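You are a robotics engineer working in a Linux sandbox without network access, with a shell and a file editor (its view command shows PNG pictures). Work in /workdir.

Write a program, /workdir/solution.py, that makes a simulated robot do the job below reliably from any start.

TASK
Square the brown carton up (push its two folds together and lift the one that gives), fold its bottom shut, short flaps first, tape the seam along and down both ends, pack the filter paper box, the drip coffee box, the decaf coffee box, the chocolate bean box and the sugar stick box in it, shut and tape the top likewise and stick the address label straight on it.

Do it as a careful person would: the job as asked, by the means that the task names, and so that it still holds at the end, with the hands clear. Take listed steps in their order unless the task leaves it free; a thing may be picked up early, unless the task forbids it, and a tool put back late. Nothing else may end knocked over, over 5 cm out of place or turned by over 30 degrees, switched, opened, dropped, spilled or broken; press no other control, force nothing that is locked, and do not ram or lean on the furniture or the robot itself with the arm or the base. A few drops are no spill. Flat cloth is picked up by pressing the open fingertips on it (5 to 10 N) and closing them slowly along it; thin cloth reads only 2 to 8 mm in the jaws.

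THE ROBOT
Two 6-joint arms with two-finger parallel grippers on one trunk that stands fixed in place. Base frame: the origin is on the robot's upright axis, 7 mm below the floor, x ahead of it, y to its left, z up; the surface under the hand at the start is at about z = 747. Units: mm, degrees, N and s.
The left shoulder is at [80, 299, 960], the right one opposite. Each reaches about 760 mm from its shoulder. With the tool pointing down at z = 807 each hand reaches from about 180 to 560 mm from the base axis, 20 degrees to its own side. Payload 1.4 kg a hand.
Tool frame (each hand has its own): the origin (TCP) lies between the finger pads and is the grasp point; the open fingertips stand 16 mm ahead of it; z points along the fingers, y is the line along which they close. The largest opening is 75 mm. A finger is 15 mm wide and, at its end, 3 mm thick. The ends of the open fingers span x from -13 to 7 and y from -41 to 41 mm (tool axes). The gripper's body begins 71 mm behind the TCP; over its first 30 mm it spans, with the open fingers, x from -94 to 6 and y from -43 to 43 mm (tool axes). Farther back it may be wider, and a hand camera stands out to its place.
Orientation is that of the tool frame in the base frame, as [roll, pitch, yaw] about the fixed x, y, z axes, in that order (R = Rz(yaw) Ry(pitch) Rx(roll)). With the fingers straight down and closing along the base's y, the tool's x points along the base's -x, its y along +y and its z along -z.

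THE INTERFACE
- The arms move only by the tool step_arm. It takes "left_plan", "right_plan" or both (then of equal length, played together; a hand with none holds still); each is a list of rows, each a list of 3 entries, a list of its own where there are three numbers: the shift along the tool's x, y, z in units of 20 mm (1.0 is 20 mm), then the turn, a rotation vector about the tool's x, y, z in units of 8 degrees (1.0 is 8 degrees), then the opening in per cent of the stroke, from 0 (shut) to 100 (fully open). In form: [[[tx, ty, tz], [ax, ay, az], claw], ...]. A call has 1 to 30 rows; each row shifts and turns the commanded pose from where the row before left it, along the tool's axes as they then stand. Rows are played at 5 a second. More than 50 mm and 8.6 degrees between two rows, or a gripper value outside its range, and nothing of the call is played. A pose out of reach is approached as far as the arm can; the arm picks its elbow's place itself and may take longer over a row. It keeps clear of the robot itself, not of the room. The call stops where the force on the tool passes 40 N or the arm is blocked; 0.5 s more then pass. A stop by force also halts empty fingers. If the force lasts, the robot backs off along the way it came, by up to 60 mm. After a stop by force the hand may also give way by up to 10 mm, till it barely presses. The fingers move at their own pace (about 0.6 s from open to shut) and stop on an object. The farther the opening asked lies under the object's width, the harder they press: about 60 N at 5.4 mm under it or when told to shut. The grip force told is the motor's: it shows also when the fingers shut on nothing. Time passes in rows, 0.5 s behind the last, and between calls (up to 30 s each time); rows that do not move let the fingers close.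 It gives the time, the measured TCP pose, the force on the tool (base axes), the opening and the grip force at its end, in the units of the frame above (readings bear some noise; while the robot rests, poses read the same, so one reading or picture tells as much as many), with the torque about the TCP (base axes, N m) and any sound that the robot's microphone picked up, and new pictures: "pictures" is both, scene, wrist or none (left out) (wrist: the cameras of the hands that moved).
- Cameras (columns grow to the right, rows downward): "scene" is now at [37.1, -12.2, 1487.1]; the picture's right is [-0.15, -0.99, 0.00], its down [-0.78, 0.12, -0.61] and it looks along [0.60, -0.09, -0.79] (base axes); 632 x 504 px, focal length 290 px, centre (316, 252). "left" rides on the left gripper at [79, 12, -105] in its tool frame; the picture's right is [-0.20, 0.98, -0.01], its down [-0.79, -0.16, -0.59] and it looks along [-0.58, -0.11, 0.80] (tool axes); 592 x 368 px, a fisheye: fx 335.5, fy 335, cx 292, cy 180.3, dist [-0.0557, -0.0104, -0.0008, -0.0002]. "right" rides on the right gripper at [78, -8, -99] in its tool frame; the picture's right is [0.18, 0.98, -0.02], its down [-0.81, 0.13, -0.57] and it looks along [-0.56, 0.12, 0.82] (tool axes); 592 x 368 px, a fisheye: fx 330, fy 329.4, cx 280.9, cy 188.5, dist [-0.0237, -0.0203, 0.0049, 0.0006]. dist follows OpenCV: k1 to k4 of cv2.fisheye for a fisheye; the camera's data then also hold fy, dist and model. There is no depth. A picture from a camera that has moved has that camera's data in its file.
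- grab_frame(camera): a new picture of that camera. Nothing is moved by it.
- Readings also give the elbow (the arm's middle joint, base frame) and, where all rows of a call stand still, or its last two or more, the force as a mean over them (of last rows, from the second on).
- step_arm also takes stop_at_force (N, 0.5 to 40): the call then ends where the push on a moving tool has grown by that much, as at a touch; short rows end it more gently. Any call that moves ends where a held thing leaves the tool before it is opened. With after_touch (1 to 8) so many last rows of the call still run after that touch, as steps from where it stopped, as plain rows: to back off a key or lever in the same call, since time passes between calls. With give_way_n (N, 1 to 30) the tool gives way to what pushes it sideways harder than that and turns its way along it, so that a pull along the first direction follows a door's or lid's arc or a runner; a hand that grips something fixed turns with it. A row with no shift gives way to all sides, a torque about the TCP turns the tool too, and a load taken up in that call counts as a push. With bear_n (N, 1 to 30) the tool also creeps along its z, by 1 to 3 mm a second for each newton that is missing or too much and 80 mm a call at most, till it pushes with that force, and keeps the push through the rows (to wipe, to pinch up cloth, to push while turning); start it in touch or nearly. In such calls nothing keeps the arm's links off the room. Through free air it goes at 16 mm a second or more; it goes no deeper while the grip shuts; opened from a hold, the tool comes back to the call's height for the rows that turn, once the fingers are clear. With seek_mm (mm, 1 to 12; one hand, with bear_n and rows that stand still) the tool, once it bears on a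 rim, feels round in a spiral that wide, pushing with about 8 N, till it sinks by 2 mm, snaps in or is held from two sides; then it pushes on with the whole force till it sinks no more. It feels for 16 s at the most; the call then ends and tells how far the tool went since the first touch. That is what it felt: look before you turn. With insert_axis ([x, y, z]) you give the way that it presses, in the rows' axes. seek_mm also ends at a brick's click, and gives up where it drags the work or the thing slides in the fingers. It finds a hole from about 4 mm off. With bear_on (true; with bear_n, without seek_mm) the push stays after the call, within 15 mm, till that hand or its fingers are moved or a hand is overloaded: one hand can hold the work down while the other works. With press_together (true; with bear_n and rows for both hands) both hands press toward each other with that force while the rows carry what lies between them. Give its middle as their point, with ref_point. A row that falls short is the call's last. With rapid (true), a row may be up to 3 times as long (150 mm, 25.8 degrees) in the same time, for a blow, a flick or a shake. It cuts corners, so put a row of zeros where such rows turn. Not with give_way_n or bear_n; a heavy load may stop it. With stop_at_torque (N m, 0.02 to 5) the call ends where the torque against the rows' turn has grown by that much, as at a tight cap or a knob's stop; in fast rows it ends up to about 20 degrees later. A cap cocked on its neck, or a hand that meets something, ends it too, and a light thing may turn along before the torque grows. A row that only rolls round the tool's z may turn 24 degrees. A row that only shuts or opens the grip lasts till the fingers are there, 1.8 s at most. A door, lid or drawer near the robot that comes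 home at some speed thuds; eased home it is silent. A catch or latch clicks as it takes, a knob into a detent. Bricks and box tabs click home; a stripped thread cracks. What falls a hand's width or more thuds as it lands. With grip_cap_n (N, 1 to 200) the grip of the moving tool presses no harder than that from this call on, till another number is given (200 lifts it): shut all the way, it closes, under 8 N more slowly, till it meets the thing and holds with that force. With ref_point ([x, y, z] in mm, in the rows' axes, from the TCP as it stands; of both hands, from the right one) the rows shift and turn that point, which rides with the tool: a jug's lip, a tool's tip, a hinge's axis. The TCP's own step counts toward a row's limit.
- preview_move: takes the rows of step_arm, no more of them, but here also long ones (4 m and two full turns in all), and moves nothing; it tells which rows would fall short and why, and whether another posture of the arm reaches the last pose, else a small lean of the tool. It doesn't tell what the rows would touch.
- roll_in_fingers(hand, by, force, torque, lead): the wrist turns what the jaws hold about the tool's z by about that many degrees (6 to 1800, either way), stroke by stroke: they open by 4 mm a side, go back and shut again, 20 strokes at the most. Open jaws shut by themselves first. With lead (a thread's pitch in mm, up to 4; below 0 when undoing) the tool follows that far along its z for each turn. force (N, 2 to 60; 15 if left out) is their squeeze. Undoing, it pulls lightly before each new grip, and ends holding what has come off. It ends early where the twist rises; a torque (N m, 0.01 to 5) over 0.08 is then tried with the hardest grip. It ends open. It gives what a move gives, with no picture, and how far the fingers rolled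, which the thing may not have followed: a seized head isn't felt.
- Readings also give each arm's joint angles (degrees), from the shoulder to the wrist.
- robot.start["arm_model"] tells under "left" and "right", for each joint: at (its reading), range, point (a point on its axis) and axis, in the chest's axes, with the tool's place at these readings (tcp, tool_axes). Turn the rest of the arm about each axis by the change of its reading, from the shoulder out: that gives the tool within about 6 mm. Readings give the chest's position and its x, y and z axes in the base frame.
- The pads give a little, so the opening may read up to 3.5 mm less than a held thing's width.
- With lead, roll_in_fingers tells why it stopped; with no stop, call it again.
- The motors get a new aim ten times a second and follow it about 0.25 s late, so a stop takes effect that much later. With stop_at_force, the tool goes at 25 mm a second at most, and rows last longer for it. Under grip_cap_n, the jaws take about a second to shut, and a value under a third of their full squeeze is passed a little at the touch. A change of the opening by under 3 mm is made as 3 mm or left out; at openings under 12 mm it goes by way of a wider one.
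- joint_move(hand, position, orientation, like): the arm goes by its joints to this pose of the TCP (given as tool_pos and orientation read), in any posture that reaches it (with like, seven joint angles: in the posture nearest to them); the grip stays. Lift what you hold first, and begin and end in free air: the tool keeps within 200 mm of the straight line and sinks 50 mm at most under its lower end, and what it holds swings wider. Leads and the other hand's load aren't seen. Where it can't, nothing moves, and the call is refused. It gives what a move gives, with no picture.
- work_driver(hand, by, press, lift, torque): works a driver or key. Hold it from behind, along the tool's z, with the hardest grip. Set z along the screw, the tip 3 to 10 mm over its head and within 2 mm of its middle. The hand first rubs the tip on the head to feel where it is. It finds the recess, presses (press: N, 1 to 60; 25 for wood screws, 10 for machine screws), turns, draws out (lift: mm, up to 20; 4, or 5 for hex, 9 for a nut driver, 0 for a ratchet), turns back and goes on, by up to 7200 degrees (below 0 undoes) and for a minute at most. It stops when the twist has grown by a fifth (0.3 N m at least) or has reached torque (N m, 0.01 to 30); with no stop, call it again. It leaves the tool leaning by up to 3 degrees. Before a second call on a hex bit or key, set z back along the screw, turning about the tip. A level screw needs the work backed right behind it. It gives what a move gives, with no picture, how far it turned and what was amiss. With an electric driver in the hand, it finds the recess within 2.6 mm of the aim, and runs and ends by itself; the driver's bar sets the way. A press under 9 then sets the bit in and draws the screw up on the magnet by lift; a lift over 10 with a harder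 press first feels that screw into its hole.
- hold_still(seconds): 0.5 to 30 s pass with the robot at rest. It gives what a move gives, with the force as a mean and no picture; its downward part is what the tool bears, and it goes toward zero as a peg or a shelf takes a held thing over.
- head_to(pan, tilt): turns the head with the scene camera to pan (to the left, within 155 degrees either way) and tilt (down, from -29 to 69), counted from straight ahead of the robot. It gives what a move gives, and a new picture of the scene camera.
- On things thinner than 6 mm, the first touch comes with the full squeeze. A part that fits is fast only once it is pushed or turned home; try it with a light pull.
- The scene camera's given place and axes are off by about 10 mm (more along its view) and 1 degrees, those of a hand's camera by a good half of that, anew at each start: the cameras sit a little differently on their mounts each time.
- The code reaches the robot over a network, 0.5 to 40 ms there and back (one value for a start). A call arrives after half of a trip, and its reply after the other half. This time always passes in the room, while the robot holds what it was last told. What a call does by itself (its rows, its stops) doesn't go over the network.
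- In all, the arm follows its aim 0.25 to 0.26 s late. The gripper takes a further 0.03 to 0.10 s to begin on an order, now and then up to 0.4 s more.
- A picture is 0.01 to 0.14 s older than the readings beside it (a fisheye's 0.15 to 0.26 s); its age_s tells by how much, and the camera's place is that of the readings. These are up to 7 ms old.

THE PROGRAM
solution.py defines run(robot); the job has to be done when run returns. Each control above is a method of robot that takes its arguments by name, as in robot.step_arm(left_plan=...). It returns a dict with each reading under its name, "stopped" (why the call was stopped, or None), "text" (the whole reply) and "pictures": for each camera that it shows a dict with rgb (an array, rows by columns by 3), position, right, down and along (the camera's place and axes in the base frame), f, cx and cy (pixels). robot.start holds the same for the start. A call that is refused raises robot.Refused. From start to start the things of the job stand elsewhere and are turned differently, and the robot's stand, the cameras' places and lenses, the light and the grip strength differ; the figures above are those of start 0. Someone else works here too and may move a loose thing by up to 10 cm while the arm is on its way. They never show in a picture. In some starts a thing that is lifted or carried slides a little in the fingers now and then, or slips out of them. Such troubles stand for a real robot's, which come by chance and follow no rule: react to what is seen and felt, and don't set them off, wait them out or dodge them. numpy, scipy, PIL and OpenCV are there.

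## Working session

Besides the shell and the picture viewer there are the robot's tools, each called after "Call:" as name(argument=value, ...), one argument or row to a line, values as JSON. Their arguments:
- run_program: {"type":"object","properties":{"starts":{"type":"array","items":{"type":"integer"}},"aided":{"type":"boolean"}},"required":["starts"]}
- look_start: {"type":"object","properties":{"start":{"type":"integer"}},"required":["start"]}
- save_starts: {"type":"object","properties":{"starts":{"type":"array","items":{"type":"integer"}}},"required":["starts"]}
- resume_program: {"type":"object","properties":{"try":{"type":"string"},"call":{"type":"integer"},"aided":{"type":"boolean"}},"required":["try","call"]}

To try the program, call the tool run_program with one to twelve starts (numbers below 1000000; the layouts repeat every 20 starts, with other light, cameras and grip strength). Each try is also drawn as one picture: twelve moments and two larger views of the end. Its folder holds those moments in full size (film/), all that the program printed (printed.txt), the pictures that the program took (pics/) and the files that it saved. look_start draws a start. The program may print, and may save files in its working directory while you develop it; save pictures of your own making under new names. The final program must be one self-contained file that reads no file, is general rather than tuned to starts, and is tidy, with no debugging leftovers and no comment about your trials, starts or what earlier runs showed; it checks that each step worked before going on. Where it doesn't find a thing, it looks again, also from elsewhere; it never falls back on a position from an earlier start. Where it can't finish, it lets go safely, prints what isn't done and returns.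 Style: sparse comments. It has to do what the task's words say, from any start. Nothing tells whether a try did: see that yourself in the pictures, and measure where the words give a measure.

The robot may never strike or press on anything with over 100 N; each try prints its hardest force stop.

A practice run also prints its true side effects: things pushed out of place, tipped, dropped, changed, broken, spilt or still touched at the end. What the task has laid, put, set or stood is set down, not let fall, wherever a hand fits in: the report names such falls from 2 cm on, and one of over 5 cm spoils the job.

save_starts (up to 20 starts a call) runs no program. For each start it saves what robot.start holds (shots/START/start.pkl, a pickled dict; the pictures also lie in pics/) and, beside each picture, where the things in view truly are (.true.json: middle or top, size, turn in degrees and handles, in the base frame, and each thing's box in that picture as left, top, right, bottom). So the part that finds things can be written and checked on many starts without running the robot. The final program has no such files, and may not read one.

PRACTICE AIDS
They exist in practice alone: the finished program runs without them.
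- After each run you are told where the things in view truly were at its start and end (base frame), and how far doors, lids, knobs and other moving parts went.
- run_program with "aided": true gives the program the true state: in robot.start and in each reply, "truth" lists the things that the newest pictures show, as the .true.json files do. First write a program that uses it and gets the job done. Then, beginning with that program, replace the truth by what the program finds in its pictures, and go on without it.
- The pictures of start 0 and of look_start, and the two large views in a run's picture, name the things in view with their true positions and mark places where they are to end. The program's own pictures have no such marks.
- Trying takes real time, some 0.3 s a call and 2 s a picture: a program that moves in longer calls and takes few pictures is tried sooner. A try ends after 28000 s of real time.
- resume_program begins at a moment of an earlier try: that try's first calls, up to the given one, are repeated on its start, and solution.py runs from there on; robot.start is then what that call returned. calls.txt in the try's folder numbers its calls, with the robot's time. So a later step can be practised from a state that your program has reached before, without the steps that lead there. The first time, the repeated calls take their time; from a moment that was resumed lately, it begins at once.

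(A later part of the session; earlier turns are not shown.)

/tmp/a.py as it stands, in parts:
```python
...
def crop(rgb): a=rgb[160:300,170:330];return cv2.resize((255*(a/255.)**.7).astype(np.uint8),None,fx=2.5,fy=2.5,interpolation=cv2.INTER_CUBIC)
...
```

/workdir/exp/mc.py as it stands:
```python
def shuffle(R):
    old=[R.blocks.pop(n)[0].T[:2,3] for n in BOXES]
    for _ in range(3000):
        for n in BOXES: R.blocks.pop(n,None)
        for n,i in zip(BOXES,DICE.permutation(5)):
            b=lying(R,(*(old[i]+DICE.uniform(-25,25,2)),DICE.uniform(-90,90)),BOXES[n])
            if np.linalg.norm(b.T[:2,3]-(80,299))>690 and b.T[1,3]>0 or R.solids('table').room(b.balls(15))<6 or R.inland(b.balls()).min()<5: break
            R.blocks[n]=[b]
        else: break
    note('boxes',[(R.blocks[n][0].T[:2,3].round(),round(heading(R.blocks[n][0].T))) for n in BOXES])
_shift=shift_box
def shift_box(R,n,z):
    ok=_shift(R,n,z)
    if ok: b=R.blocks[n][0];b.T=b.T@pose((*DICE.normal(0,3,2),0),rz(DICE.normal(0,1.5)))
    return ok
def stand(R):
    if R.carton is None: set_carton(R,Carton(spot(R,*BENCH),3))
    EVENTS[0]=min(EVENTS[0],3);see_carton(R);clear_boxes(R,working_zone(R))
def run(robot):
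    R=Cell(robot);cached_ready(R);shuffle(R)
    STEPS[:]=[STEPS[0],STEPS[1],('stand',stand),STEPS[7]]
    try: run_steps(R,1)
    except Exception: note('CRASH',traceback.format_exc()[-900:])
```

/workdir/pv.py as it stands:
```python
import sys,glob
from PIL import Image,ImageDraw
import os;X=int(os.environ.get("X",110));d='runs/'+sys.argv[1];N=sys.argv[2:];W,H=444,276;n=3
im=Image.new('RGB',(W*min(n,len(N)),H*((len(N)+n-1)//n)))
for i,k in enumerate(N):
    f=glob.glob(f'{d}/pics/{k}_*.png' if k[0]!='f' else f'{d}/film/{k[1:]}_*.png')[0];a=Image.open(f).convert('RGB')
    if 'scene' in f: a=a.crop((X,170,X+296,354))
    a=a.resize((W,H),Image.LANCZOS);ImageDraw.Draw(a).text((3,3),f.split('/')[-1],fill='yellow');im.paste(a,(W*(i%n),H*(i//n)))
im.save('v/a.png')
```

View /workdir/runs/110_start885/film.png

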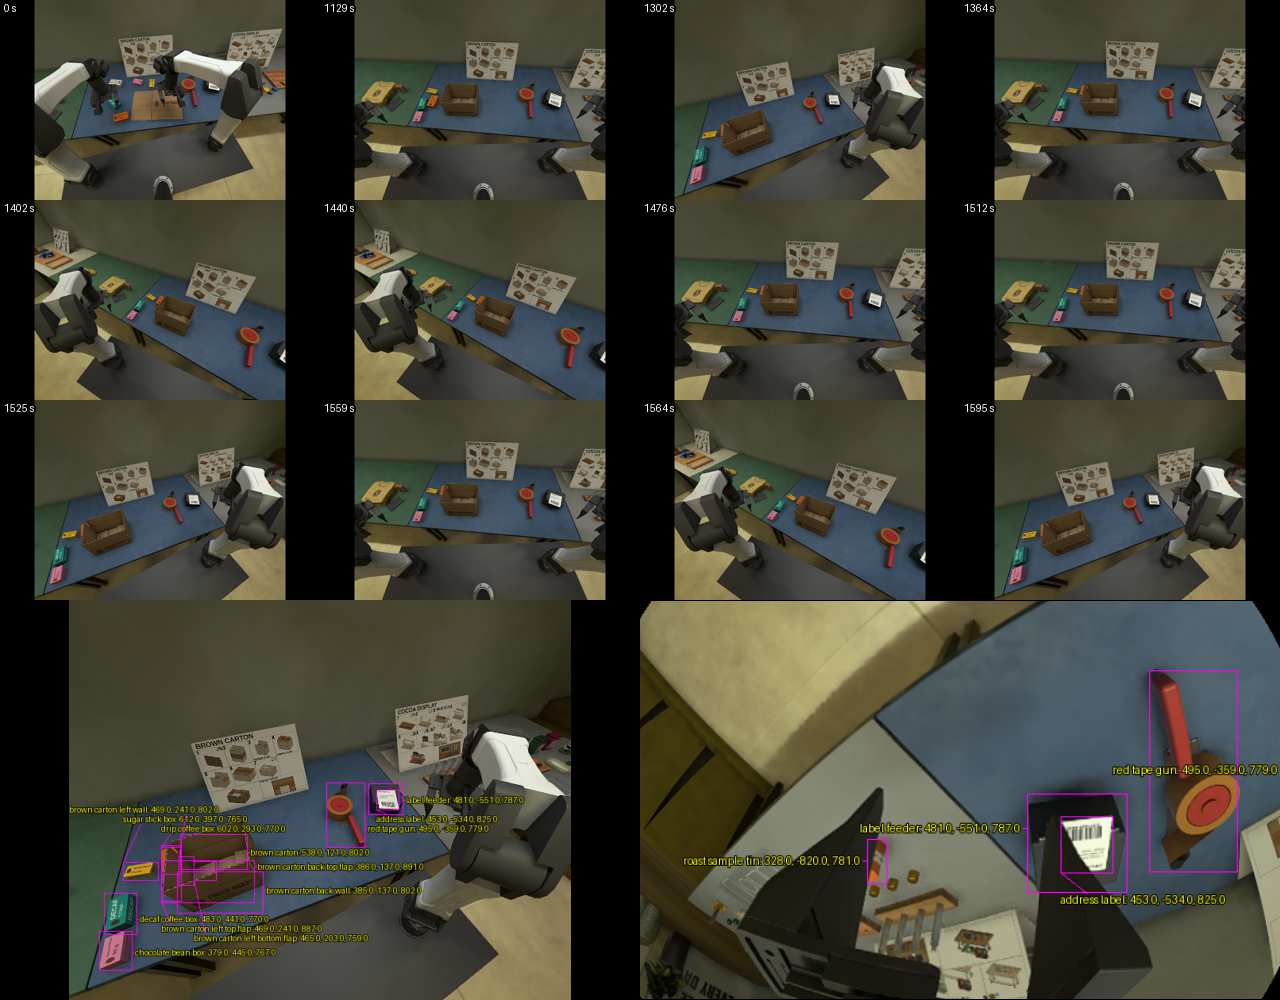

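```bash
cd /workdir && X=70 python3 pv.py 110_start885 204 217 224 245 248 264 271 279 304 323 339 353
```

```text
(no output)
```

View /workdir/v/a.png

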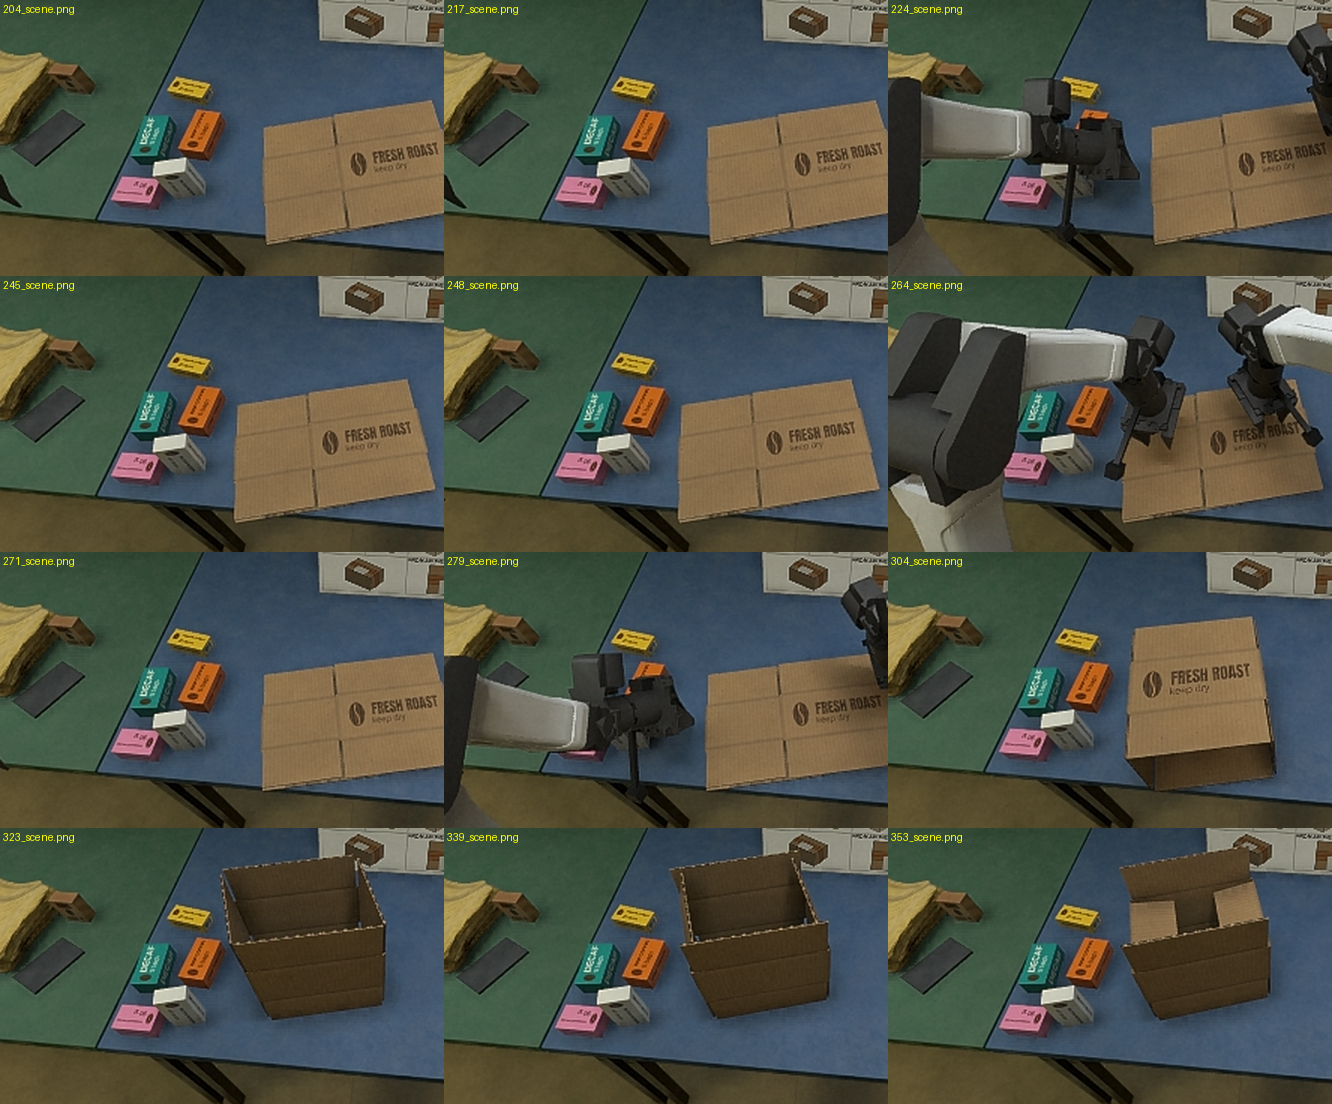

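```bash
cd /workdir && X=70 python3 pv.py 110_start885 152 163 166 178 188 193 530 543 546
```

```text
(no output)
```

View /workdir/v/a.png

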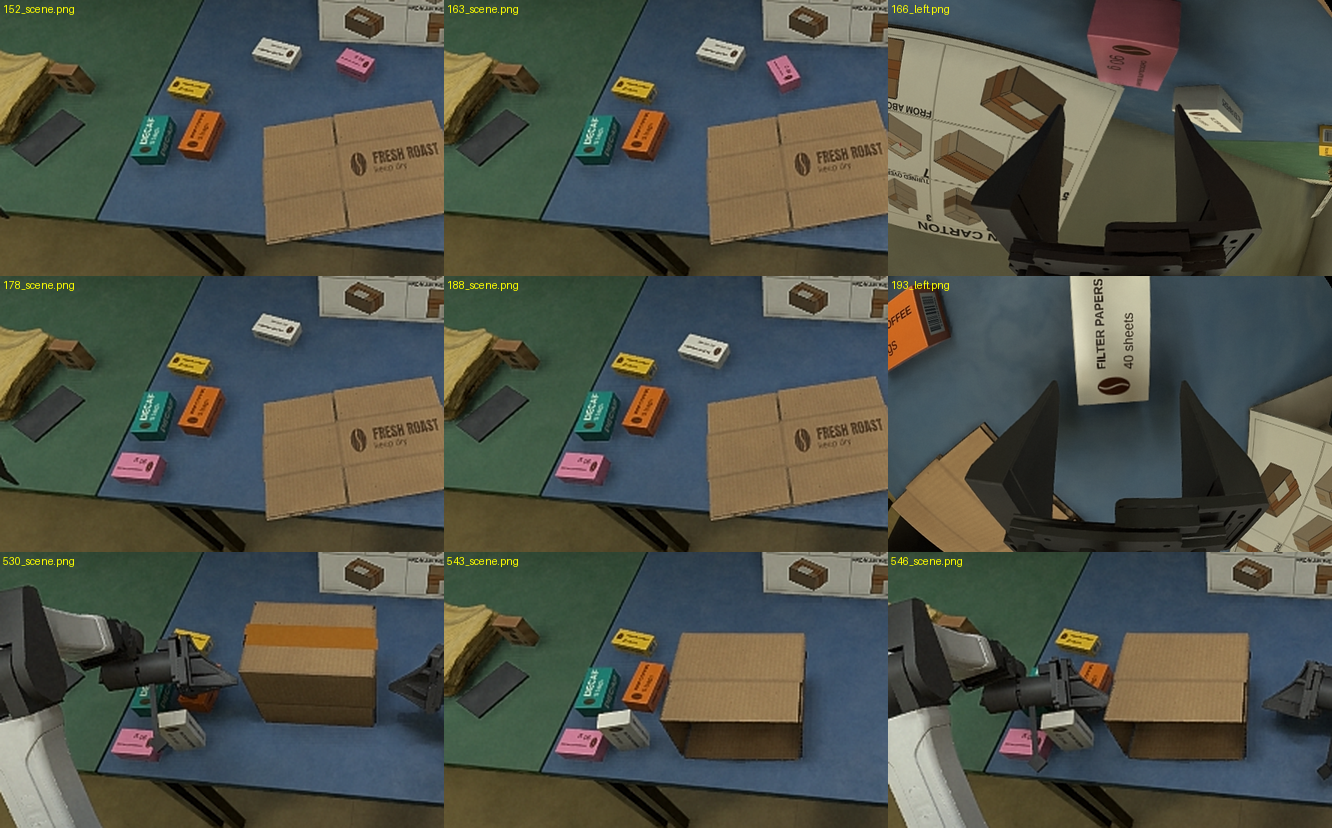

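```bash
cd /workdir && grep -n "^def \|^class " src/see.py; sed -n '/^def find_box/,/^def [a-z_]*(/p' src/see.py | head -80; sed -n 470,541p src/see.py
```

```text
12:def chroma(view):
18:def middling(tints):
22:def white_balance(views):
37:def coloured(view, name):
49:def bare(view):
53:def grown(mask, by):
57:def blobs(mask, least):
63:def filled(view, outlines):
67:def ahead(view, block):
71:def hidden(cell, view, point=None, skip=()):
88:def match(layers, start, span, samples=60):
124:def weighed(mask, covered):
128:def on_table(cell, view, outline, height=0.0):
132:def footprint(points):
138:def patches(cell, view, mask, height, sizes, beyond=60):
147:def find_table(cell, view, points):
157:def find_sheet(cell, view):
174:def find_flat_in(cell, view):
188:def ground(cell, view):
193:def carton_weights(cell, view, middle):
203:def find_gun_in(cell, view, expected=None):
219:def gun_layers(view, against, posed):
227:def find_fallen_gun_in(cell, view):
260:def find_handle_in(cell, view, G):
272:def find_label_in(cell, view):
285:def find_box_in(cell, view, name):
318:def lying(cell, v, size):
322:def fit_carton(cell, view, guess, reach):
347:def find_carton_in(cell, view, rolls=(0,)):
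360:def glances(cell):
377:def look_for(cell, name, finder, *args):
385:def alike(expected, found, within=12):
389:def confirm(cell, name, place, seen_there):
396:def set_carton(cell, carton):
400:def see_carton(cell, rolls=(0,)):
405:def confirm_carton(cell):
412:def box_weights(cell, view, name, box, margin):
424:def close_look(cell, name, point):
446:def find_box_closely(cell, far, name, guess):
457:def confirm_box(cell, hand, name):
471:def see_flat(cell):
477:def see_gun(cell):
483:def see_held_gun(cell, hand):
500:def see_label(cell):
506:def see_boxes(cell):
528:def get_ready(cell):
537:def find_things(cell):
def find_box_in(cell, view, name):
    """The box, and how much of it fits for certain."""
    white, known = name == "filter paper box", cell.blocks.get(name, [])
    others = ["gun", "feeder", "sheet"] + [n for n in BOXES if white and n != name] + ["carton"] * (cell.carton is not None)
    taken = view.cover([b.corners() for n in others for b in cell.blocks.get(n, []) if ahead(view, b)], 1) & ~bare(view)
    mask = coloured(view, name) & ~taken & ~hidden(cell, view)
    mask = opened(cv2.morphologyEx(mask.astype(np.uint8), cv2.MORPH_CLOSE, np.ones((3, 3), np.uint8)), 3)
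    fits = [(0, None, 0)]
    for outline, middle in patches(cell, view, mask, 25, (35, 190)):
        patch = filled(view, [cv2.convexHull(outline)])
        lit = np.percentile(view.light[patch], 80)
        if lit < (1.3 if white else 0.6):
            continue
        top = filled(view, [cv2.convexHull(np.argwhere(patch & (view.light > 0.75 * lit))[:, ::-1].astype(np.int32))])
        covered = taken | hidden(cell, view, vec(*middle[:2], cell.table + 20), [name]) & ~opened(bare(view), 3).astype(bool)
        for block in known:
            expected = view.cover([block.corners()])
            shown = expected & ~grown(covered, 1)
            if shown.sum() < 0.85 * expected.sum() and np.sum(shown & patch) > 0.72 * np.sum(shown | patch):
                return block, 1.0
        for size in BOXES[name][WAYS_UP]:
            v, quality, weight = match([(view, weighed(top, covered), lambda v: [lying(cell, v, size).corners()[1::2]]),
                                        (view, 0.5 * weighed(patch, covered | (view.light < 0.55 * lit)),
                                         lambda v: [lying(cell, v, size).corners()])], middle, (25, 25, 90), 30)
            fitted = view.cover([lying(cell, v, size).corners()], 1)
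            quality, unseen = quality * np.mean(fitted[patch]), np.mean(covered[fitted | patch])
            vnote('  ', size, round(quality, 2), round(weight / (top.sum() + 0.5 * patch.sum()), 2), round(unseen, 2))
            if quality > 0.4:
                doubt = (size[2] > BOXES[name][2]) * (0.05 + 0.4 * unseen) + 0.3 * (1 - quality)
                fits.append((weight / (top.sum() + 0.5 * patch.sum()) - doubt, lying(cell, v, size), quality - unseen / 2))
    return max(fits, key=lambda fit: fit[0])[1:]


def lying(cell, v, size):
def find_box_closely(cell, far, name, guess):
    views, fits = (close_look(cell, name, guess.T[:3, 3]), far), []
    weights = [share * box_weights(cell, view, name, guess, 120) for view, share in zip(views, (1, 4))]
    for size in BOXES[name][WAYS_UP]:
        v, quality, weight = match([(view, w, lambda v: [lying(cell, v, size).corners()]) for view, w in zip(views, weights)],
                                   (*guess.T[:2, 3], heading(guess.T)), (70, 70, 100), 200)
        vnote('  ', size, v.round(), round(quality, 2), round(weight))
        fits.append((weight, lying(cell, v, size) if quality > 0.7 else None))
    return max(fits, key=lambda fit: fit[0])[1]


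def confirm_box(cell, hand, name):

def see_flat(cell):
    cell.flat = look_for(cell, "flat carton", find_flat_in)
    cell.blocks["carton"] = [flat_block(cell.flat)]
    return cell.flat


def see_gun(cell):
    G = look_for(cell, "tape gun", find_fallen_gun_in if cell.gun_out else find_gun_in)
    cell.blocks["gun"] = gun_blocks(G)
    return G


def see_held_gun(cell, hand):
    """The gun's pose in this hand, seen edge on by the head and face on by the other hand."""
    expected, pivot = cell.at(hand) @ inv(cell.gun_grip), pose(cell.gun_grip[:3, 3])

    def posed(v):
        return expected @ pivot @ nudge(v) @ inv(pivot)

    def layers(view):
        return gun_layers(view, weighed(False, hidden(cell, view) & coloured(view, "grey")), posed)

    v, quality, _ = match(layers(cell.look(other(hand))) + layers(cell.look()), np.zeros(6), (20, 8, 5, 2, 2, 15))
    note('  held', v.round(1), round(quality, 2))
    if quality < 0.4:
        raise Trouble("the tape gun is not seen in the %s hand" % hand)
    return posed(v)


def see_label(cell):
    cell.label = look_for(cell, "address label", find_label_in)
    cell.blocks["feeder"] = feeder_blocks(cell.label)
    return cell.label


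def see_boxes(cell):
    missing = [n for n in BOXES if n not in cell.packed][::-1]
    cell.rest()
    for view in glances(cell):
        for name in missing[:]:
            block, surety = find_box_in(cell, view, name)
            if block and (surety < 0.8 or block.size[2] > BOXES[name][2] or alike(block.T, cell.doubted)):
                note('  close', name[:5], round(surety, 2)); bnote(cell, name, block)
                block = find_box_closely(cell, view, name, block) or surety > 0.65 and block
                bnote(cell, name, block)
                if block and alike(block.T, cell.doubted):
                    cell.doubted = block.T
            if block:
                cell.blocks[name] = [block]
                missing.remove(name)
        if not missing:
            return
    if missing != [cell.lost_over_carton]:
        raise Trouble("the %s is nowhere to be seen" % missing[0])
    cell.packed += missing


def get_ready(cell):
    views = survey(cell)
    points = fit_calibration(cell, views)
    cell.white = {c: white_balance([v for v in views if v.camera == c]) for c in HANDS + ("scene",)}
    view = cell.look()
    find_table(cell, view, points)
    find_sheet(cell, view)


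def find_things(cell):
    cell.gun_home = see_gun(cell)
    see_label(cell)
    see_flat(cell)
    see_boxes(cell)
```

```bash
cd /workdir && grep -n "^BOXES\|^WAYS_UP" -A2 src/*.py | head; sed -n '/^def confirm_box/,/^def see_flat/p;/^def box_weights/,/^def find_box_closely/p' src/see.py; python3 - <<'E'
from PIL import Image,ImageDraw
d='runs/110_start885/pics/'
im=Image.new('RGB',(1332,830))
for i,(f,c) in enumerate((('178_scene',(225,185,285,222)),('188_scene',(212,200,272,237)),('204_scene',(135,265,215,315)),('183_left',None),('193_left',None),('206_left',None),('214_left',None),('219_left',None),('558_scene',(70,170,366,354)))):
    a=Image.open(d+f+'.png').convert('RGB')
    if c:a=a.crop(c)
    a=a.resize((444,276),Image.LANCZOS);ImageDraw.Draw(a).text((3,3),f,fill='yellow');im.paste(a,(444*(i%3),276*(i//3)))
im.save('v/a.png')
E
sed -n 178,225p runs/110_start885/calls.txt | awk '{printf "%s:%s:%s ",$1,$2,substr($4,1,4)}'
```

```text
src/things.py:85:BOXES = {"filter paper box": vec(100, 55, 28), "drip coffee box": vec(95, 52, 40), "decaf coffee box": vec(95, 52, 40),
src/things.py-86-         "chocolate bean box": vec(75, 48, 34), "sugar stick box": vec(85, 40, 30)}
src/things.py:87:WAYS_UP = np.array([(0, 1, 2), (0, 2, 1), (1, 2, 0)])
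src/things.py-88-LABEL, FEEDER = vec(100, 76, 0), vec(118, 120, 75)
src/things.py-89-RING = np.array([[math.cos(a), math.sin(a), 0] for a in np.linspace(0, 2 * math.pi, 24, endpoint=False)])
def box_weights(cell, view, name, box, margin):
    """For a box's whole outline, lit or in shadow, within the margin of its guessed place."""
    inside, around = (view.cover([Block(box.T, box.size + (m, m, 0)).corners()]) for m in (0, margin))
    sheet = view.cover([b.balls(60)[:, :3] for b in cell.blocks.get("sheet", []) if ahead(view, b)], 8)
    own, covered, unsure = coloured(view, name), hidden(cell, view), sheet & (name == "filter paper box")
    if name == "filter paper box":
        own = (np.abs(view.tint) < 0.22 + 0.1 * (view.light > 1.6)) & ((view.tint / view.white[2]).real < 0.15) & ~covered | own & inside
    parts = blobs(opened(own & (inside & ~unsure | around & ~sheet & (cell.inland(ground(cell, view)) > 20)), 3), inside.sum() / 40)
    body, glare = filled(view, parts and [cv2.convexHull(np.vstack(parts))]), inside & (view.light > 1.25)
    return np.select([opened(bare(view), 5) > 0, body, own & inside, covered, glare], [-1, 1, 0.2, 0, 0.05], -0.2)


def close_look(cell, name, point):
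    """A picture from the nearer hand, with nothing between its camera and the point."""
    hand, solids = HANDS[int(point[1] < 0)], cell.solids(name)
    bearing = math.degrees(math.atan2(*(point - foot(hand))[1::-1]))

    def eye(v):
        R = slant(bearing + v[0], v[1], bearing + v[0])
        return pose(point - v[2] * R @ unit(vec(-0.5, 0, 0.87)), R)

    def tool(v):
        return eye(v) @ pose(-cell.arms[hand].mount[:3, 3])

    def score(v):
        sight = solids.room(np.c_[np.linspace(point, eye(v)[:3, 3], 9)[2:], np.zeros(7)])
        return 3 * min(ease(hand, tool(v), hand_balls(STROKE), solids), 25) + min(sight, 45) - abs(v[1] + 10) / 3 - abs(v[2] - 280) / 10

    cell.travel(hand, tool(search(score, (-60, -25, 240), (60, 35, 340), 117, 60, [(0, -10, 280)])[1]), STROKE, dwell=2)
    view = cell.look(hand)
    cell.rest(hand)
    return view


def find_box_closely(cell, far, name, guess):
def confirm_box(cell, hand, name):
    """A last look from the hand, which also mends small errors in the box's turn and sideways place."""
    view, box = cell.look(hand), cell.blocks[name][0]
    v, quality, _ = match([(view, box_weights(cell, view, name, box, 50), lambda v: [lying(cell, v, box.size).corners()])],
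                          (*box.T[:2, 3], heading(box.T)), (15, 15, 20), 20)
    error = inv(box.T) @ lying(cell, v, box.size).T
    note('  hover', error[:2, 3].round(), round(heading(error)), round(quality, 2))
    there = quality > 0.7 and np.all(np.abs((*error[:2, 3], heading(error))) < (27, 14, 22))
    confirm(cell, name, box.T, there)
    if there:
        box.T = box.T @ pose((0, error[1, 3], 0), error[:3, :3])
    return box.T


def see_flat(cell):
178:362.9:join 179:363.6:grab 180:363.8:grab 181:364.0:grab 182:364.4:grab 183:368.7:step 184:368.7:grab 185:370.6:step 186:371.4:join 187:372.1:grab 188:376.4:step 189:376.5:grab 190:378.4:step 191:379.1:join 192:386.7:step 193:389.8:step 194:389.8:grab 195:390.8:step 196:391.6:step 197:392.3:step 198:394.4:step 199:397.1:step 200:398.8:step 201:401.4:step 202:404.7:step 203:406.0:step 204:407.8:step 205:411.2:step 206:411.9:join 207:416.8:step 208:421.7:step 209:426.5:step 210:430.6:step 211:434.2:step 212:434.9:join 213:435.0:grab 214:437.8:step 215:439.9:step 216:439.9:grab 217:440.3:grab 218:440.5:grab 219:440.6:grab 220:441.0:grab 221:445.3:step 222:445.3:grab 223:447.2:step 224:447.9:join 225:448.6:grab 
```

View /workdir/v/a.png

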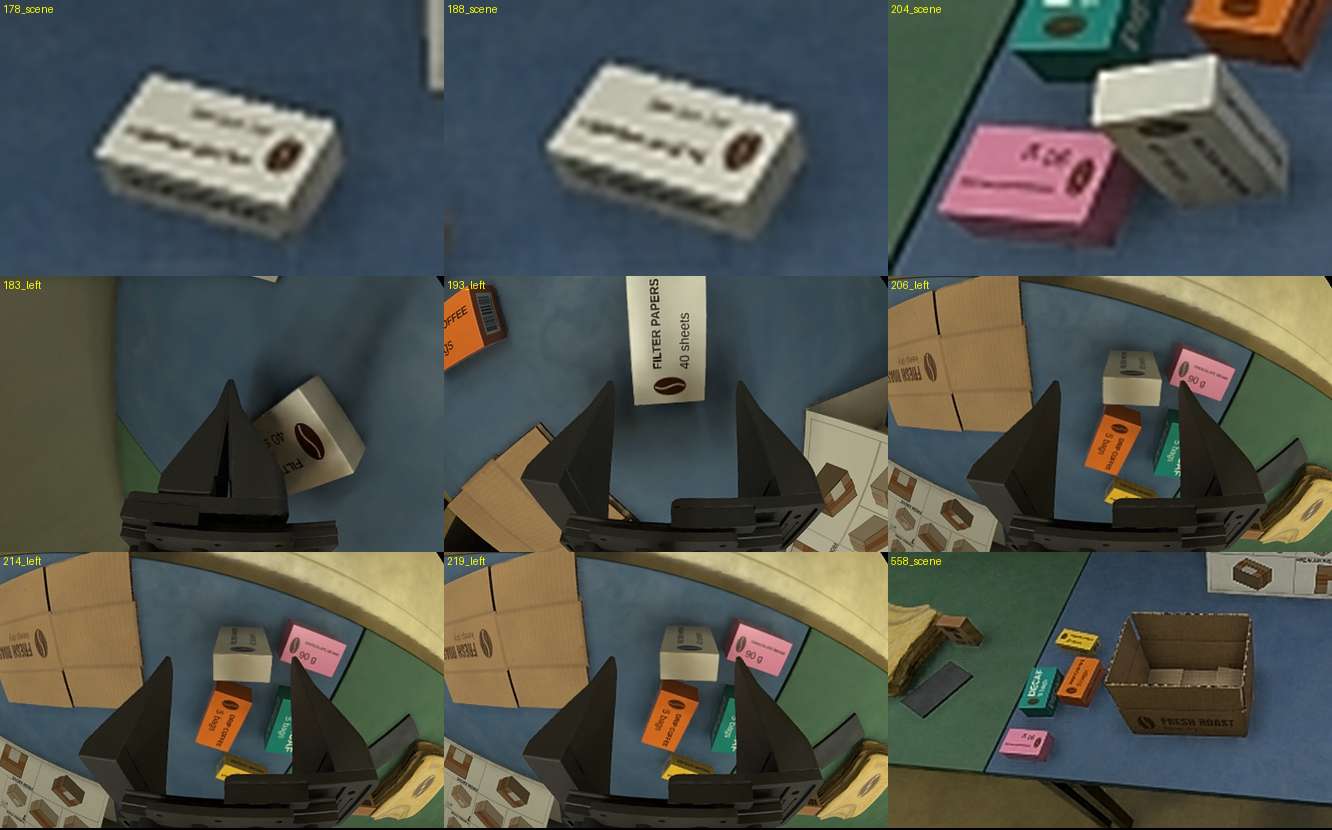

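```bash
cd /workdir && cat dev.py | cut -c1-260; cat exp/x845.py; cat mc.sh; wc -l dry.py exp/common.py exp/mc.py
```

```text
import sys,pickle,json,glob,os
for f in open('/workdir/src/ORDER').read().split():
    exec(open(f'/workdir/src/{f}.py').read())
from PIL import Image
np.set_printoptions(precision=2,suppress=True,linewidth=200)
def load(png):
    d=json.load(open(png[:-4]+'.json'));d['rgb']=np.array(Image.open(png).convert('RGB'));return View(d)
def tile(ims,cols,out='/workdir/v/a.png'):
    h=max(i.shape[0] for i in ims);w=max(i.shape[1] for i in ims)
    cols=min(cols,len(ims))
    W=np.zeros((h*((len(ims)+cols-1)//cols),w*cols,3),np.uint8)
    for k,i in enumerate(ims):
        if i.ndim==2:i=np.dstack([i]*3)
        W[(k//cols)*h:(k//cols)*h+i.shape[0],(k%cols)*w:(k%cols)*w+i.shape[1]]=i
    Image.fromarray(W).save(out)

def note(*a): print(*a)
class FakeRobot:
    def __init__(s,n): s.start=pickle.load(open(f'/workdir/shots/{n}/start.pkl','rb'))
def load_views(f):
    out=[]
    for d in pickle.load(open(f,'rb')):
        v=View.__new__(View);v.__dict__.update(d);out.append(v)
    return out
def true_things(s):
    return {t['name']:t for c in ('scene','left','right') for t in json.load(open(f'/workdir/shots/{s}/pics/000_{c}.true.json'))['things']}

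def ortho(v,F,xr,yr,z,s=3,grid=20):
    X,Y=np.meshgrid(np.arange(xr[0],xr[1],1/s),np.arange(yr[1],yr[0],-1/s))
    P=apply(F,np.dstack([X,Y,np.full_like(X,z)]))
    uv=v.project(P).astype(np.float32)
    im=cv2.remap(v.rgb,uv[...,0],uv[...,1],cv2.INTER_CUBIC)
    im=(255*(im/255.)**0.7).astype(np.uint8)
    if grid:
        for x in range(-(-xr[0]//grid)*grid,xr[1],grid):
            cv2.putText(im,str(x),(int((x-xr[0])*s)-10,10),0,0.35,(255,255,0))
            for y in range(-(-yr[0]//grid)*grid,yr[1],grid):
                cv2.circle(im,(int((x-xr[0])*s),int((yr[1]-y)*s)),1,(0,255,0),-1)
                cv2.putText(im,str(y),(0,int((yr[1]-y)*s)+4),0,0.35,(255,255,0))
    return im
def use_cal(s):
    d=pickle.load(open(f'/workdir/cal/{s}.pkl','rb'))
    for h in HANDS: ZERO[h],_,FOOTING[h]=d[h]
    return d
def layout(s,boxes=True):
    K=json.load(open(f'/workdir/cal/{s}_truth.json'))
    if isinstance(K,list): K={t['name']:t for t in K}
    K={**true_things(s),**K}
    tp=lambda n:pose(K[n]['centre'],rz(K[n]['yaw']))
    c=Cell.__new__(Cell);c.table=min(t['foot_top_z'][0] for n,t in K.items() if n.endswith('box'))
    c.blocks={'trunk':TRUNK,'table':[Block(pose((600,0,c.table-50)),(1400,3000,100))]}
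    for n,t in K.items():
        if n.endswith('box') and boxes: c.blocks[n]=[Block(tp(n),t['size'])]
    c.gun_home=tp('red tape gun');c.blocks['gun']=gun_blocks(c.gun_home)
    c.blocks['feeder']=[Block(tp('address label')@pose((0,20,-37)),(120,145,75))]
    k=K['brown carton inside'];c.flat=pose((*k['top'][:2],c.table),rz(k['yaw']+90))@pose((44.5,0,0))
    if boxes: c.blocks['carton']=[Block(c.flat@pose((0,-75,6)),(253,372,12))]
    c.K=K;return c
def from_ck(name):
    """name like 063_start0/ck_s3 ; gives the cell (and .view if it is a picture)"""
    os.environ['DRY']=os.environ['KEEP']='1';d=os.getcwd();os.chdir('/tmp/dry_start0')
    if 'back_' not in globals(): exec(open('/workdir/exp/common.py').read().replace("LOG=open('log.txt','w')","LOG=sys.stdout"),globals())
    os.chdir(d)
    if not name: return
    class F(FakeRobot):
        r={}
        def put(s,*a):pass
    c,x=resumed(F(0),(name if name[0]=='/' else '/workdir/runs/'+name)+'.pkl')
    if 'view' in x: c.view=x['view'];c.view.rgb=cv2.imdecode(x['png'],1);c.view.white=c.white[c.view.camera]
    return c
def why(c,h,T,balls,skip=()):
    q,m=solve_arm(h,T);B=arm_balls(h,q,balls);W=arm_balls(h,q,balls,True)
    g={n:Solids(bl).gaps(B) for n,bl in c.blocks.items() if n not in skip}
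    n=min(g,key=lambda n:g[n].min());i=g[n].argmin()
    print(q.round(),round(m),n,round(g[n].min()),i,(B[i]-(0,0,c.table,0)).round(),T[:3,2].round(2),'self',round(Solids([],W[-6:]).room(W[:len(balls)])))
IMS=[]
def spy(size=260,only=None):
    """draw every match() into IMS"""
    global match
    M=match
    def match(layers,*a):
        out=M(layers,*a);v=out[0]
        view,w,shape=max(layers,key=lambda l:len(l[2](v)))[:3];P=view.project(np.vstack(shape(v)));c=(P.max(0)+P.min(0))/2;r=np.ptp(P,axis=0).max()*0.72;k=size/(2*r)
        A=np.array([[k,0,(r-c[0])*k],[0,k,(r-c[1])*k]])
        for im,sh in [((255*(view.rgb/255.)**0.7).astype(np.uint8),shape)]+[(np.dstack([(w*100+128).astype(np.uint8)]*3),sh) for _,w,sh,*_ in layers][:only]:
            im=cv2.warpAffine(im,A,(size,size),flags=cv2.INTER_NEAREST)
            for p in sh(v): cv2.polylines(im,[cv2.convexHull(((view.project(p)-c+r)*k).round().astype(np.int32))],True,(0,255,0))
            IMS.append(im)
        return out
def vnote(*a): print(*a)
def seen(s):
    from_ck('');use_cal(s)
    c=Cell.__new__(Cell);c.__dict__.update(back_(pickle.load(open('/workdir/cal/%d_seen.pkl'%s,'rb'))));c.blocks['trunk']=TRUNK;return c
def run(robot):
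    R,_=resumed(robot,'/workdir/runs/099_start845/ck_s2.pkl');F='filter paper box'
    for late in (0,1):
        R.packed=[];R.carton=None;R.blocks['carton']=[flat_block(R.flat)]
        R.blocks[F]=[lying(R,(620,248,43),BOXES[F][[0,2,1]])]
        for n,p in zip(list(BOXES)[1:],((501,358,-90),(415,450,-45),(371,367,-20),(606,374,131))): R.blocks[n]=[lying(R,p,BOXES[n])]
        if not late: clear_boxes(R,working_zone(R))
        set_carton(R,Carton(spot(R,*BENCH),3));pack_boxes(R);note('OK',late)
#!/bin/bash
cd /workdir; cat $(for f in $(cat src/ORDER); do echo src/$f.py; done) exp/common.py exp/mc.py > /tmp/mc.py
echo $@ | tr ' ' '\n' | OMP_NUM_THREADS=1 OPENBLAS_NUM_THREADS=1 SOL=/tmp/mc.py xargs -P2 -I{} sh -c 'python3 dry.py {} > /tmp/dryout{}.txt 2>&1'
   23 dry.py
  154 exp/common.py
   23 exp/mc.py
  200 total
```

```bash
cd /workdir && sed -n 1,146p src/see.py; sed -n '/^def lying/,/^def fit_carton/p;/^def glances/,/^def set_carton/p' src/see.py
```

```text
# Hue, saturation and lightness ranges, in log chromaticity about the camera's white.
COLOURS = {"table": (95, 160, 0.14, 9, 0), "carton": (-82, -30, 0.12, 0.58, 0), "red": (-33, 24, 0.45, 9, 0),
           "handle": (-47, 24, 0.45, 9, 0), "roll": (-75, -30, 0.45, 9, 0), "grey": (-180, 180, 0, 0.25, 0),
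           "label": (-180, 180, 0, 0.22, 1.45), "sheet": (-180, 180, 0, 0.2, 1.1),
           "filter paper box": (-180, 180, 0, 0.2, 1.15), "drip coffee box": (-72, -34, 0.55, 9, 0),
           "decaf coffee box": (163, 200, 0.33, 9, 0), "chocolate bean box": (0, 60, 0.2, 0.8, 0),
           "sugar stick box": (-105, -72, 0.45, 9, 0)}


def chroma(view):
    smooth = cv2.GaussianBlur(view.rgb.astype(np.float32), (0, 0), 0.7)
    logs = np.log(smooth + 8)
    return logs[..., 0] - logs[..., 1] + 1j * (logs[..., 2] - logs[..., 1]), smooth.mean(2)


def middling(tints):
    return np.median(tints.real) + 1j * np.median(tints.imag)


def white_balance(views):
    """A camera's tint on white things; the table's lightness and tint; the saturation of any broad green surface."""
    tint, light = (np.array(a) for a in zip(*map(chroma, views)))
    if views[0].camera == "scene":
        # A pale wall may pass for white here, but the robot's own grey plate is in view.
        plate = np.array([v.cover([Block(PLATE.T @ pose((125, 0, 12)), (130, 340, 0)).corners()]) for v in views])
        white = middling(tint[plate]) + 0.017 - 0.051j
    else:
        pale = (np.abs(tint - (0.06 - 0.12j)) < 0.22) & (light < 225)
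        white = middling(tint[pale & (light > np.percentile(light[pale], 96))])
    table = ((tint - white) * np.exp(-2.3j)).real > 0.15
    green = (np.abs(np.angle(white - tint, deg=True) - 5) < 25) & (np.abs(np.abs(tint - white) - 0.32) < 0.17)
    return white, np.median(light[table]), middling(tint[table]) - white, abs(middling(tint[green]) - white) if green.mean() > 0.01 else 0


def coloured(view, name):
    if not hasattr(view, "tint"):
        tint, light = chroma(view)
        view.tint, view.light = (tint - view.white[0]) * (light < 236), light / view.white[1]
        view.tint.imag = np.maximum(view.tint.imag, -1.1)
    first, last, weakest, strongest, darkest = COLOURS[name]
    hue, strength = np.angle(view.tint, deg=True), np.abs(view.tint)
    if name == "decaf coffee box":
        weakest = max(weakest, view.white[3] + 0.12)
    return ((hue - first) % 360 <= last - first) & (strength >= weakest) & (strength < strongest) & (view.light > darkest)


def bare(view):
    return coloured(view, "table") & (np.abs(view.tint / view.white[2] - 1) < 0.45)


def grown(mask, by):
    return cv2.dilate(mask.astype(np.uint8), np.ones((2 * by + 1,) * 2, np.uint8)) > 0


def blobs(mask, least):
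    """The mask's patches, largest first, each as its outline."""
    outlines = cv2.findContours(mask.astype(np.uint8), cv2.RETR_EXTERNAL, cv2.CHAIN_APPROX_NONE)[0]
    return [c[:, 0] for c in sorted(outlines, key=cv2.contourArea, reverse=True) if cv2.contourArea(c) >= least]


def filled(view, outlines):
    return cv2.drawContours(np.zeros(view.rgb.shape[:2], np.uint8), list(outlines), -1, 1, -1) > 0


def ahead(view, block):
    return (block.T[:3, 3] - view.T[:3, 3]) @ view.T[:3, 2] > 30


def hidden(cell, view, point=None, skip=()):
    """The pixels that the robot covers, and known things that are nearer than the point."""
    eye = view.T[:3, 3]
    mask = view.cover([PLATE.corners()] * (view.camera == "scene"), 2).astype(np.uint8)
    for hand, (q, width) in view.hands.items():
        balls = arm_balls(hand, q, hand_balls(width), whole=True)
        for *centre, radius in balls[:32] if hand == view.camera else balls:
            if (centre - eye) @ view.T[:3, 2] > radius:
                at = view.project(centre + (radius + 5) * np.vstack([view.T[:3, :3].T, np.zeros(3)]))
                cv2.circle(mask, tuple(at[3].astype(int).tolist()), int(np.linalg.norm(at - at[3], axis=1).max() * 1.1) + 1, 1, -1)
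    if point is not None:
        nearer = [b for b in cell.solids("table", "trunk", *skip).blocks if b.T[2, 3] + b.size.max() / 2 > point[2]
                  and np.linalg.norm(b.T[:3, 3] - eye) < np.linalg.norm(point - eye) and ahead(view, b)]
        mask |= view.cover([b.balls(60)[:, :3] for b in nearer])
    return mask > 0


def match(layers, start, span, samples=60):
    """Fit outlines to pictures. Each layer is a view, its pixels' weights, the convex parts shape(v) to lay over them,
    and perhaps parts that screen these. Gives the v that covers the most weight, how well the first layer is filled, and that weight."""
    start, span = np.array(start, float), np.array(span, float)
    windows = []
    for view, weights, *shapes in layers:
        seen = view.project(np.vstack([p for step in np.vstack([np.diag(span), -np.diag(span)]) for p in shapes[0](start + step)]))
        low, high = (np.clip(p, 0, weights.shape[::-1]).astype(int) for p in (seen.min(0) - 8, seen.max(0) + 8))
        if (high - low).min() > 3:
            zoom = 360 / (high - low).max()
            field = cv2.resize(weights[low[1]:high[1], low[0]:high[0]].astype(np.float32), None, fx=zoom, fy=zoom)
            windows.append((view, shapes, low, zoom, field, cv2.GaussianBlur(field, (0, 0), max(2, 0.9 * zoom))))
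        elif not windows:
            return start, 0.0, 0.0

    def drawn(v, view, shapes, low, zoom, field, _):
        canvas = np.zeros(field.shape, np.uint8)
        for ink, parts in zip((1, 0), (shape(v) for shape in shapes)):
            if parts:
                points = 8 * ((view.project(np.vstack(parts)) - low + 0.5) * zoom - 0.5)
                for part in np.split(np.clip(points, -1e5, 1e5).astype(np.int32), np.cumsum([len(p) for p in parts])[:-1]):
                    cv2.fillConvexPoly(canvas, cv2.convexHull(part), ink, shift=3)
        return canvas

    def score(v):
        doubt, canvases = 0.002 * np.sum(((v - start) / span) ** 2), [drawn(v, *w) for w in windows]
        return sum((cv2.mean(w[5], c)[0] - doubt) * cv2.countNonZero(c) / w[3] ** 2 for w, c in zip(windows, canvases))

    v = search(score, start - span, start + span, samples=samples, seeds=[start])[1]
    for step in (1.0, -0.5):
        simplex = v + step * np.vstack([np.zeros(len(v)), np.diag(np.minimum(span, 3))])
        v = minimize(lambda u: -score(u), v, method="Nelder-Mead", options={"initial_simplex": simplex, "xatol": 0.1, "fatol": 9}).x
    covered = windows[0][4][drawn(v, *windows[0]) > 0]
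    return v, covered.sum() / (np.maximum(np.abs(covered), 0.2).sum() + 1), score(v)


def weighed(mask, covered):
    return np.where(mask, 1.0, np.where(covered, 0.0, -1.0))


def on_table(cell, view, outline, height=0.0):
    return view.on_plane(outline, (0, 0, cell.table + height))


def footprint(points):
    """Middle, turn of the longer side, and sides of the smallest rectangle round the points."""
    (x, y), (a, b), turn = cv2.minAreaRect(points[:, :2].astype(np.float32))
    return vec(x, y, wrap(turn + 90 * (b > a), 180)), max(a, b), min(a, b)


def patches(cell, view, mask, height, sizes, beyond=60):
    """The mask's patches over the table whose longer side lies within the sizes, with their footprints."""
    for outline in blobs(mask, 12):
        if view.rays(outline)[:, 2].max() < -0.1:
            middle, length, _ = footprint(on_table(cell, view, outline, height))
            if sizes[0] < length < sizes[1] and cell.inland(middle) > -beyond:
                yield outline, middle


def lying(cell, v, size):
    return Block(raised(spot(cell, *v), size[2] / 2), size)


def fit_carton(cell, view, guess, reach):
def glances(cell):
    """Pictures to search in: as things stand, with the hands out of the way, then from elsewhere."""
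    yield cell.look()
    cell.rest()
    for gaze in ((0, 56), (25, 48), (-25, 48)):
        yield cell.look(gaze=gaze)
    if cell.carton and not cell.holding["left"]:
        yield close_look(cell, None, apply(cell.carton.place, (WIDE / 2 + 50, LONG / 2 + 20, 20)))
    for hand in HANDS:
        if not cell.holding[hand]:
            for T in (chain(hand, vec(*q))[-1] for q in (SURVEY[4], SURVEY[-1])):
                if ease(hand, T, hand_balls(STROKE), cell.solids(beside=hand)) > 15:
                    cell.travel(hand, T, STROKE, dwell=2)
                    yield cell.look(hand)
            cell.rest(hand)


def look_for(cell, name, finder, *args):
    for view in glances(cell):
        found = finder(cell, view, *args)
        if found is not None:
            return found
    raise Trouble("the %s is nowhere to be seen" % name)


def alike(expected, found, within=12):
    return found is not None and gap(expected, found)[0] < within and abs(wrap(heading(found) - heading(expected), 180)) < within


def confirm(cell, name, place, seen_there):
    """The arms may hinder a last look, so a place that a clear look has since borne out is not doubted again."""
    if not seen_there and not alike(place, cell.doubted, 4):
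        cell.doubted = place
        raise Trouble("the %s is not where it was" % name)


def set_carton(cell, carton):
```

```bash
cd /workdir && cat dry.py | cut -c1-330; sed -n '/^def survey/,/^def [a-z_]*(/p' src/calib.py; cat runs/110_start885/pics/206_left.json | head -c 700; echo; cat src/move.py
```

```text
import sys,os,pickle,json,runpy,traceback,numpy as np
from scipy.spatial.transform import Rotation as Ro
n=int(sys.argv[1]) if len(sys.argv)>1 else 0
os.makedirs(f'/tmp/dry_start{n}',exist_ok=True);os.chdir(f'/tmp/dry_start{n}');os.environ['DRY']='1'
class Dry:
    class Refused(Exception): pass
    def __init__(s):
        s.start=pickle.load(open(f'/workdir/shots/{n%20}/start.pkl','rb'));s.start['stopped']=None
        s.r=dict(s.start,text='');s.dry=True
    def put(s,h,p,R): s.r[h+'_tool_pos']=p;s.r[h+'_orientation']=R.as_euler('xyz',degrees=True)
    def step_arm(s,**kw):
        for h in ('left','right'):
            if h+'_plan' in kw:
                p=np.array(s.r[h+'_tool_pos'],float);R=Ro.from_euler('xyz',s.r[h+'_orientation'],degrees=True)
                for t,a,w in kw[h+'_plan']:
                    p=p+R.apply(np.array(t)*20);R=R*Ro.from_rotvec(np.array(a)*8,degrees=True)
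                s.put(h,p,R);s.r[h+'_opening']=w*0.75;k=len(kw[h+'_plan'])
        s.r['time_s']+=0.5+k/5
        return dict(s.r)
    def __getattr__(s,name): return lambda **kw: dict(s.r)
try: runpy.run_path(os.environ.get('SOL','/workdir/solution.py'))['run'](Dry());print('dry ok')
except Exception: print(''.join(traceback.format_exc().splitlines(True)[-9:])[-1200:])
os.system('grep -v -e "t=" -e "^(" log.txt | tail -12 | cut -c1-200; tail -1 log.txt | cut -c1-60')
def survey(rig):
    """Pictures from many postures, for calibrating the joints' zeros and the cameras' mounts."""
    for h in HANDS:
        rig.go(h, chain(h, vec(*PARK))[-1], STROKE, joints=True, speed=200)
    views = [rig.look(gaze=(25, 45)), rig.look(gaze=(-25, 45)), rig.look()]
    for h in HANDS:
        for q in SURVEY:
            rig.go(h, chain(h, vec(*q))[-1], joints=True, speed=200, dwell=2)
            views.insert(0, rig.look(h))
        rig.go(h, chain(h, vec(*PARK))[-1], joints=True, speed=200)
    return views
{"position": [277.9, 345.8, 1050.7], "right": [-0.0706, 0.9868, -0.1452], "down": [0.8251, 0.1396, 0.5475], "along": [0.5606, -0.0812, -0.8242], "f": 328.1, "cx": 285.9, "cy": 195.0, "fy": 327.6, "dist": [-0.0205, -0.0101, 0.0031, -0.0004], "model": "fisheye", "age_s": 0.184}


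BENCH, FOLDING, SEALING = (462, 135, -2), (460, 115, 5), (479, 105, -6)


def spot(cell, x, y, yaw=0):
    return pose((x, y, cell.table), rz(yaw))


def together(cell, stages, **kw):
    return cell.move({h: [stage[h] for stage in stages] for h in HANDS}, **kw)


def carton_path(before, after, steps):
    """Poses of the carton's body on its way, each with the angle that it has rolled over its far lower edge."""
    rolled, way = after.turns - before.turns, []
    A, B = before.place @ pose((rolled * after.height, 0, 0)), after.place @ pose((-rolled * before.height, 0, 0))
    for s in np.linspace(0, 1, steps + 1):
        lift, angle = rolled * np.interp(s, (0, 0.55, 0.75), (8, 10, 14 if after.turns == 1 else 1)), 90 * rolled * s
        edge = blend(A, B, min(1, s + 0.6 * rolled * s)) @ pose((0, 0, lift), ry(angle))
        way.append((edge @ inv(A) @ before.body, angle))
    return [(before.body, 0)] + way + [(after.body, 90 * rolled)]


def fist_on(hand, after, v, K, angle, off=0):
    """A fist on an end wall, level enough not to skid. Set off from each other, the fists keep a loose carton square."""
    s, facing = side(hand), axes(UP, x=np.cross(K[:3, 1], UP))
    x, z, spun = {1: (10 * s, -35, 52), 2: (52, 11, 32), 3: (-8, 39, 40)}[after.turns]
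    spin = v[2] - s * min(angle, spun)
    return tip(apply(K, (x, s * (LONG / 2 + off), z)), facing @ rz(s * v[0]) @ rx(s * v[1]) @ axes((0, -s, 0), x=UP) @ rz(spin))


def fist_plan(cell, hand, before, after):
    fist, solids, path = hand_balls(0), cell.solids("carton"), carton_path(before, after, 3)
    marks = path + [(*path[0], 22), (*path[-1], 22)]

    def score(v):
        wall = Solids([Block(before.body, (400, LONG, 400))]).room(moved(fist_on(hand, after, v, *path[0]), fist[10:]))
        room = [ease(hand, fist_on(hand, after, v, *mark), fist, solids) for mark in marks]
        return min(20, 4 * wall, *room) - abs(v[0] - 20) / 3 - abs(v[1] - 3) / 3

    value, v = search(score, (5, -5, -180), (58, 13, 180), 18, 90)
    note('  fist', hand, round(value), v.round())
    if value < -15:
        raise Trouble("the %s hand cannot get at the carton's end" % hand)
    return v


def move_carton(cell, after):
    """Slides the carton, or gives it a quarter roll, between both fists."""
    before, force = cell.carton, 6 + len(cell.packed)
    pull = 0.3 * len(cell.packed) * unit(after.place[:3, 3] - before.place[:3, 3] + UP / 1000)
    styles, path = {h: fist_plan(cell, h, before, after) for h in HANDS}, carton_path(before, after, 10)

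    def stage(mark, off=0, push=0, pull=0):
        return {h: Goal(fist_on(h, after, styles[h], *mark, off), 0, pull - push * side(h) * mark[0][:3, 1]) for h in HANDS}

    for h in HANDS:
        cell.travel(h, stage(path[0], 22)[h].T, 0)
    confirm_carton(cell)
    cell.settle(*HANDS)
    together(cell, [stage(path[0]), stage(path[0], 0, force)], speed=40, dwell=2)
    together(cell, [stage(mark, 0, force, pull) for mark in path[:-1]], speed=50, dwell=2)
    show(cell, 'moved')
    together(cell, [stage(path[-1], 0, force, -UP)], speed=30, dwell=2)
    together(cell, [stage(path[-1]), stage(path[-1], 22)], speed=40)
    show(cell, '>let go')
    set_carton(cell, after)


def roll_carton(cell, turns):
    """Rolls the carton on, away from the robot, till it has made so many quarter turns."""
    def room(after):
        outline = moved(inv(carton.body), carton.block.balls(50))
        return min(cell.solids("carton", "table").room(moved(K, outline)) for K, _ in carton_path(carton, after, 6)[2:])

    for _ in range(6):
        cell.rest()
        carton = see_carton(cell, (0, -1, 1))
        if carton.turns >= turns:
            break
        places = [spot(cell, *(BENCH if carton.turns else FOLDING)) @ pose((-back, 0, 0)) for back in (0, 30, 60)]
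        move_carton(cell, best_of([carton.at(place, 1) for place in places], room, 12))
    if carton.turns != turns:
        raise Trouble("the carton does not come to stand the right way up")


def to_bench(cell, where=BENCH, good=lambda: False):
    bench, slack = spot(cell, *where), (9, 3, 15) if where == BENCH or cell.retrying else (15, 4, 15)
    for attempt in range(4):
        cell.rest()
        carton = see_carton(cell)
        if attempt == 3 or np.all(np.less((*gap(carton.place, bench), abs(carton.shear)), slack)) or good():
            return
        move_carton(cell, carton.at(bench))
```

Call:
save_starts(
  starts=[885,881,861],
)

```text
shots/885: start.pkl, pics/000_scene.true.json, pics/000_right.true.json, pics/000_left.true.json
shots/881: start.pkl, pics/000_scene.true.json, pics/000_right.true.json, pics/000_left.true.json
shots/861: start.pkl, pics/000_scene.true.json, pics/000_right.true.json, pics/000_left.true.json
```

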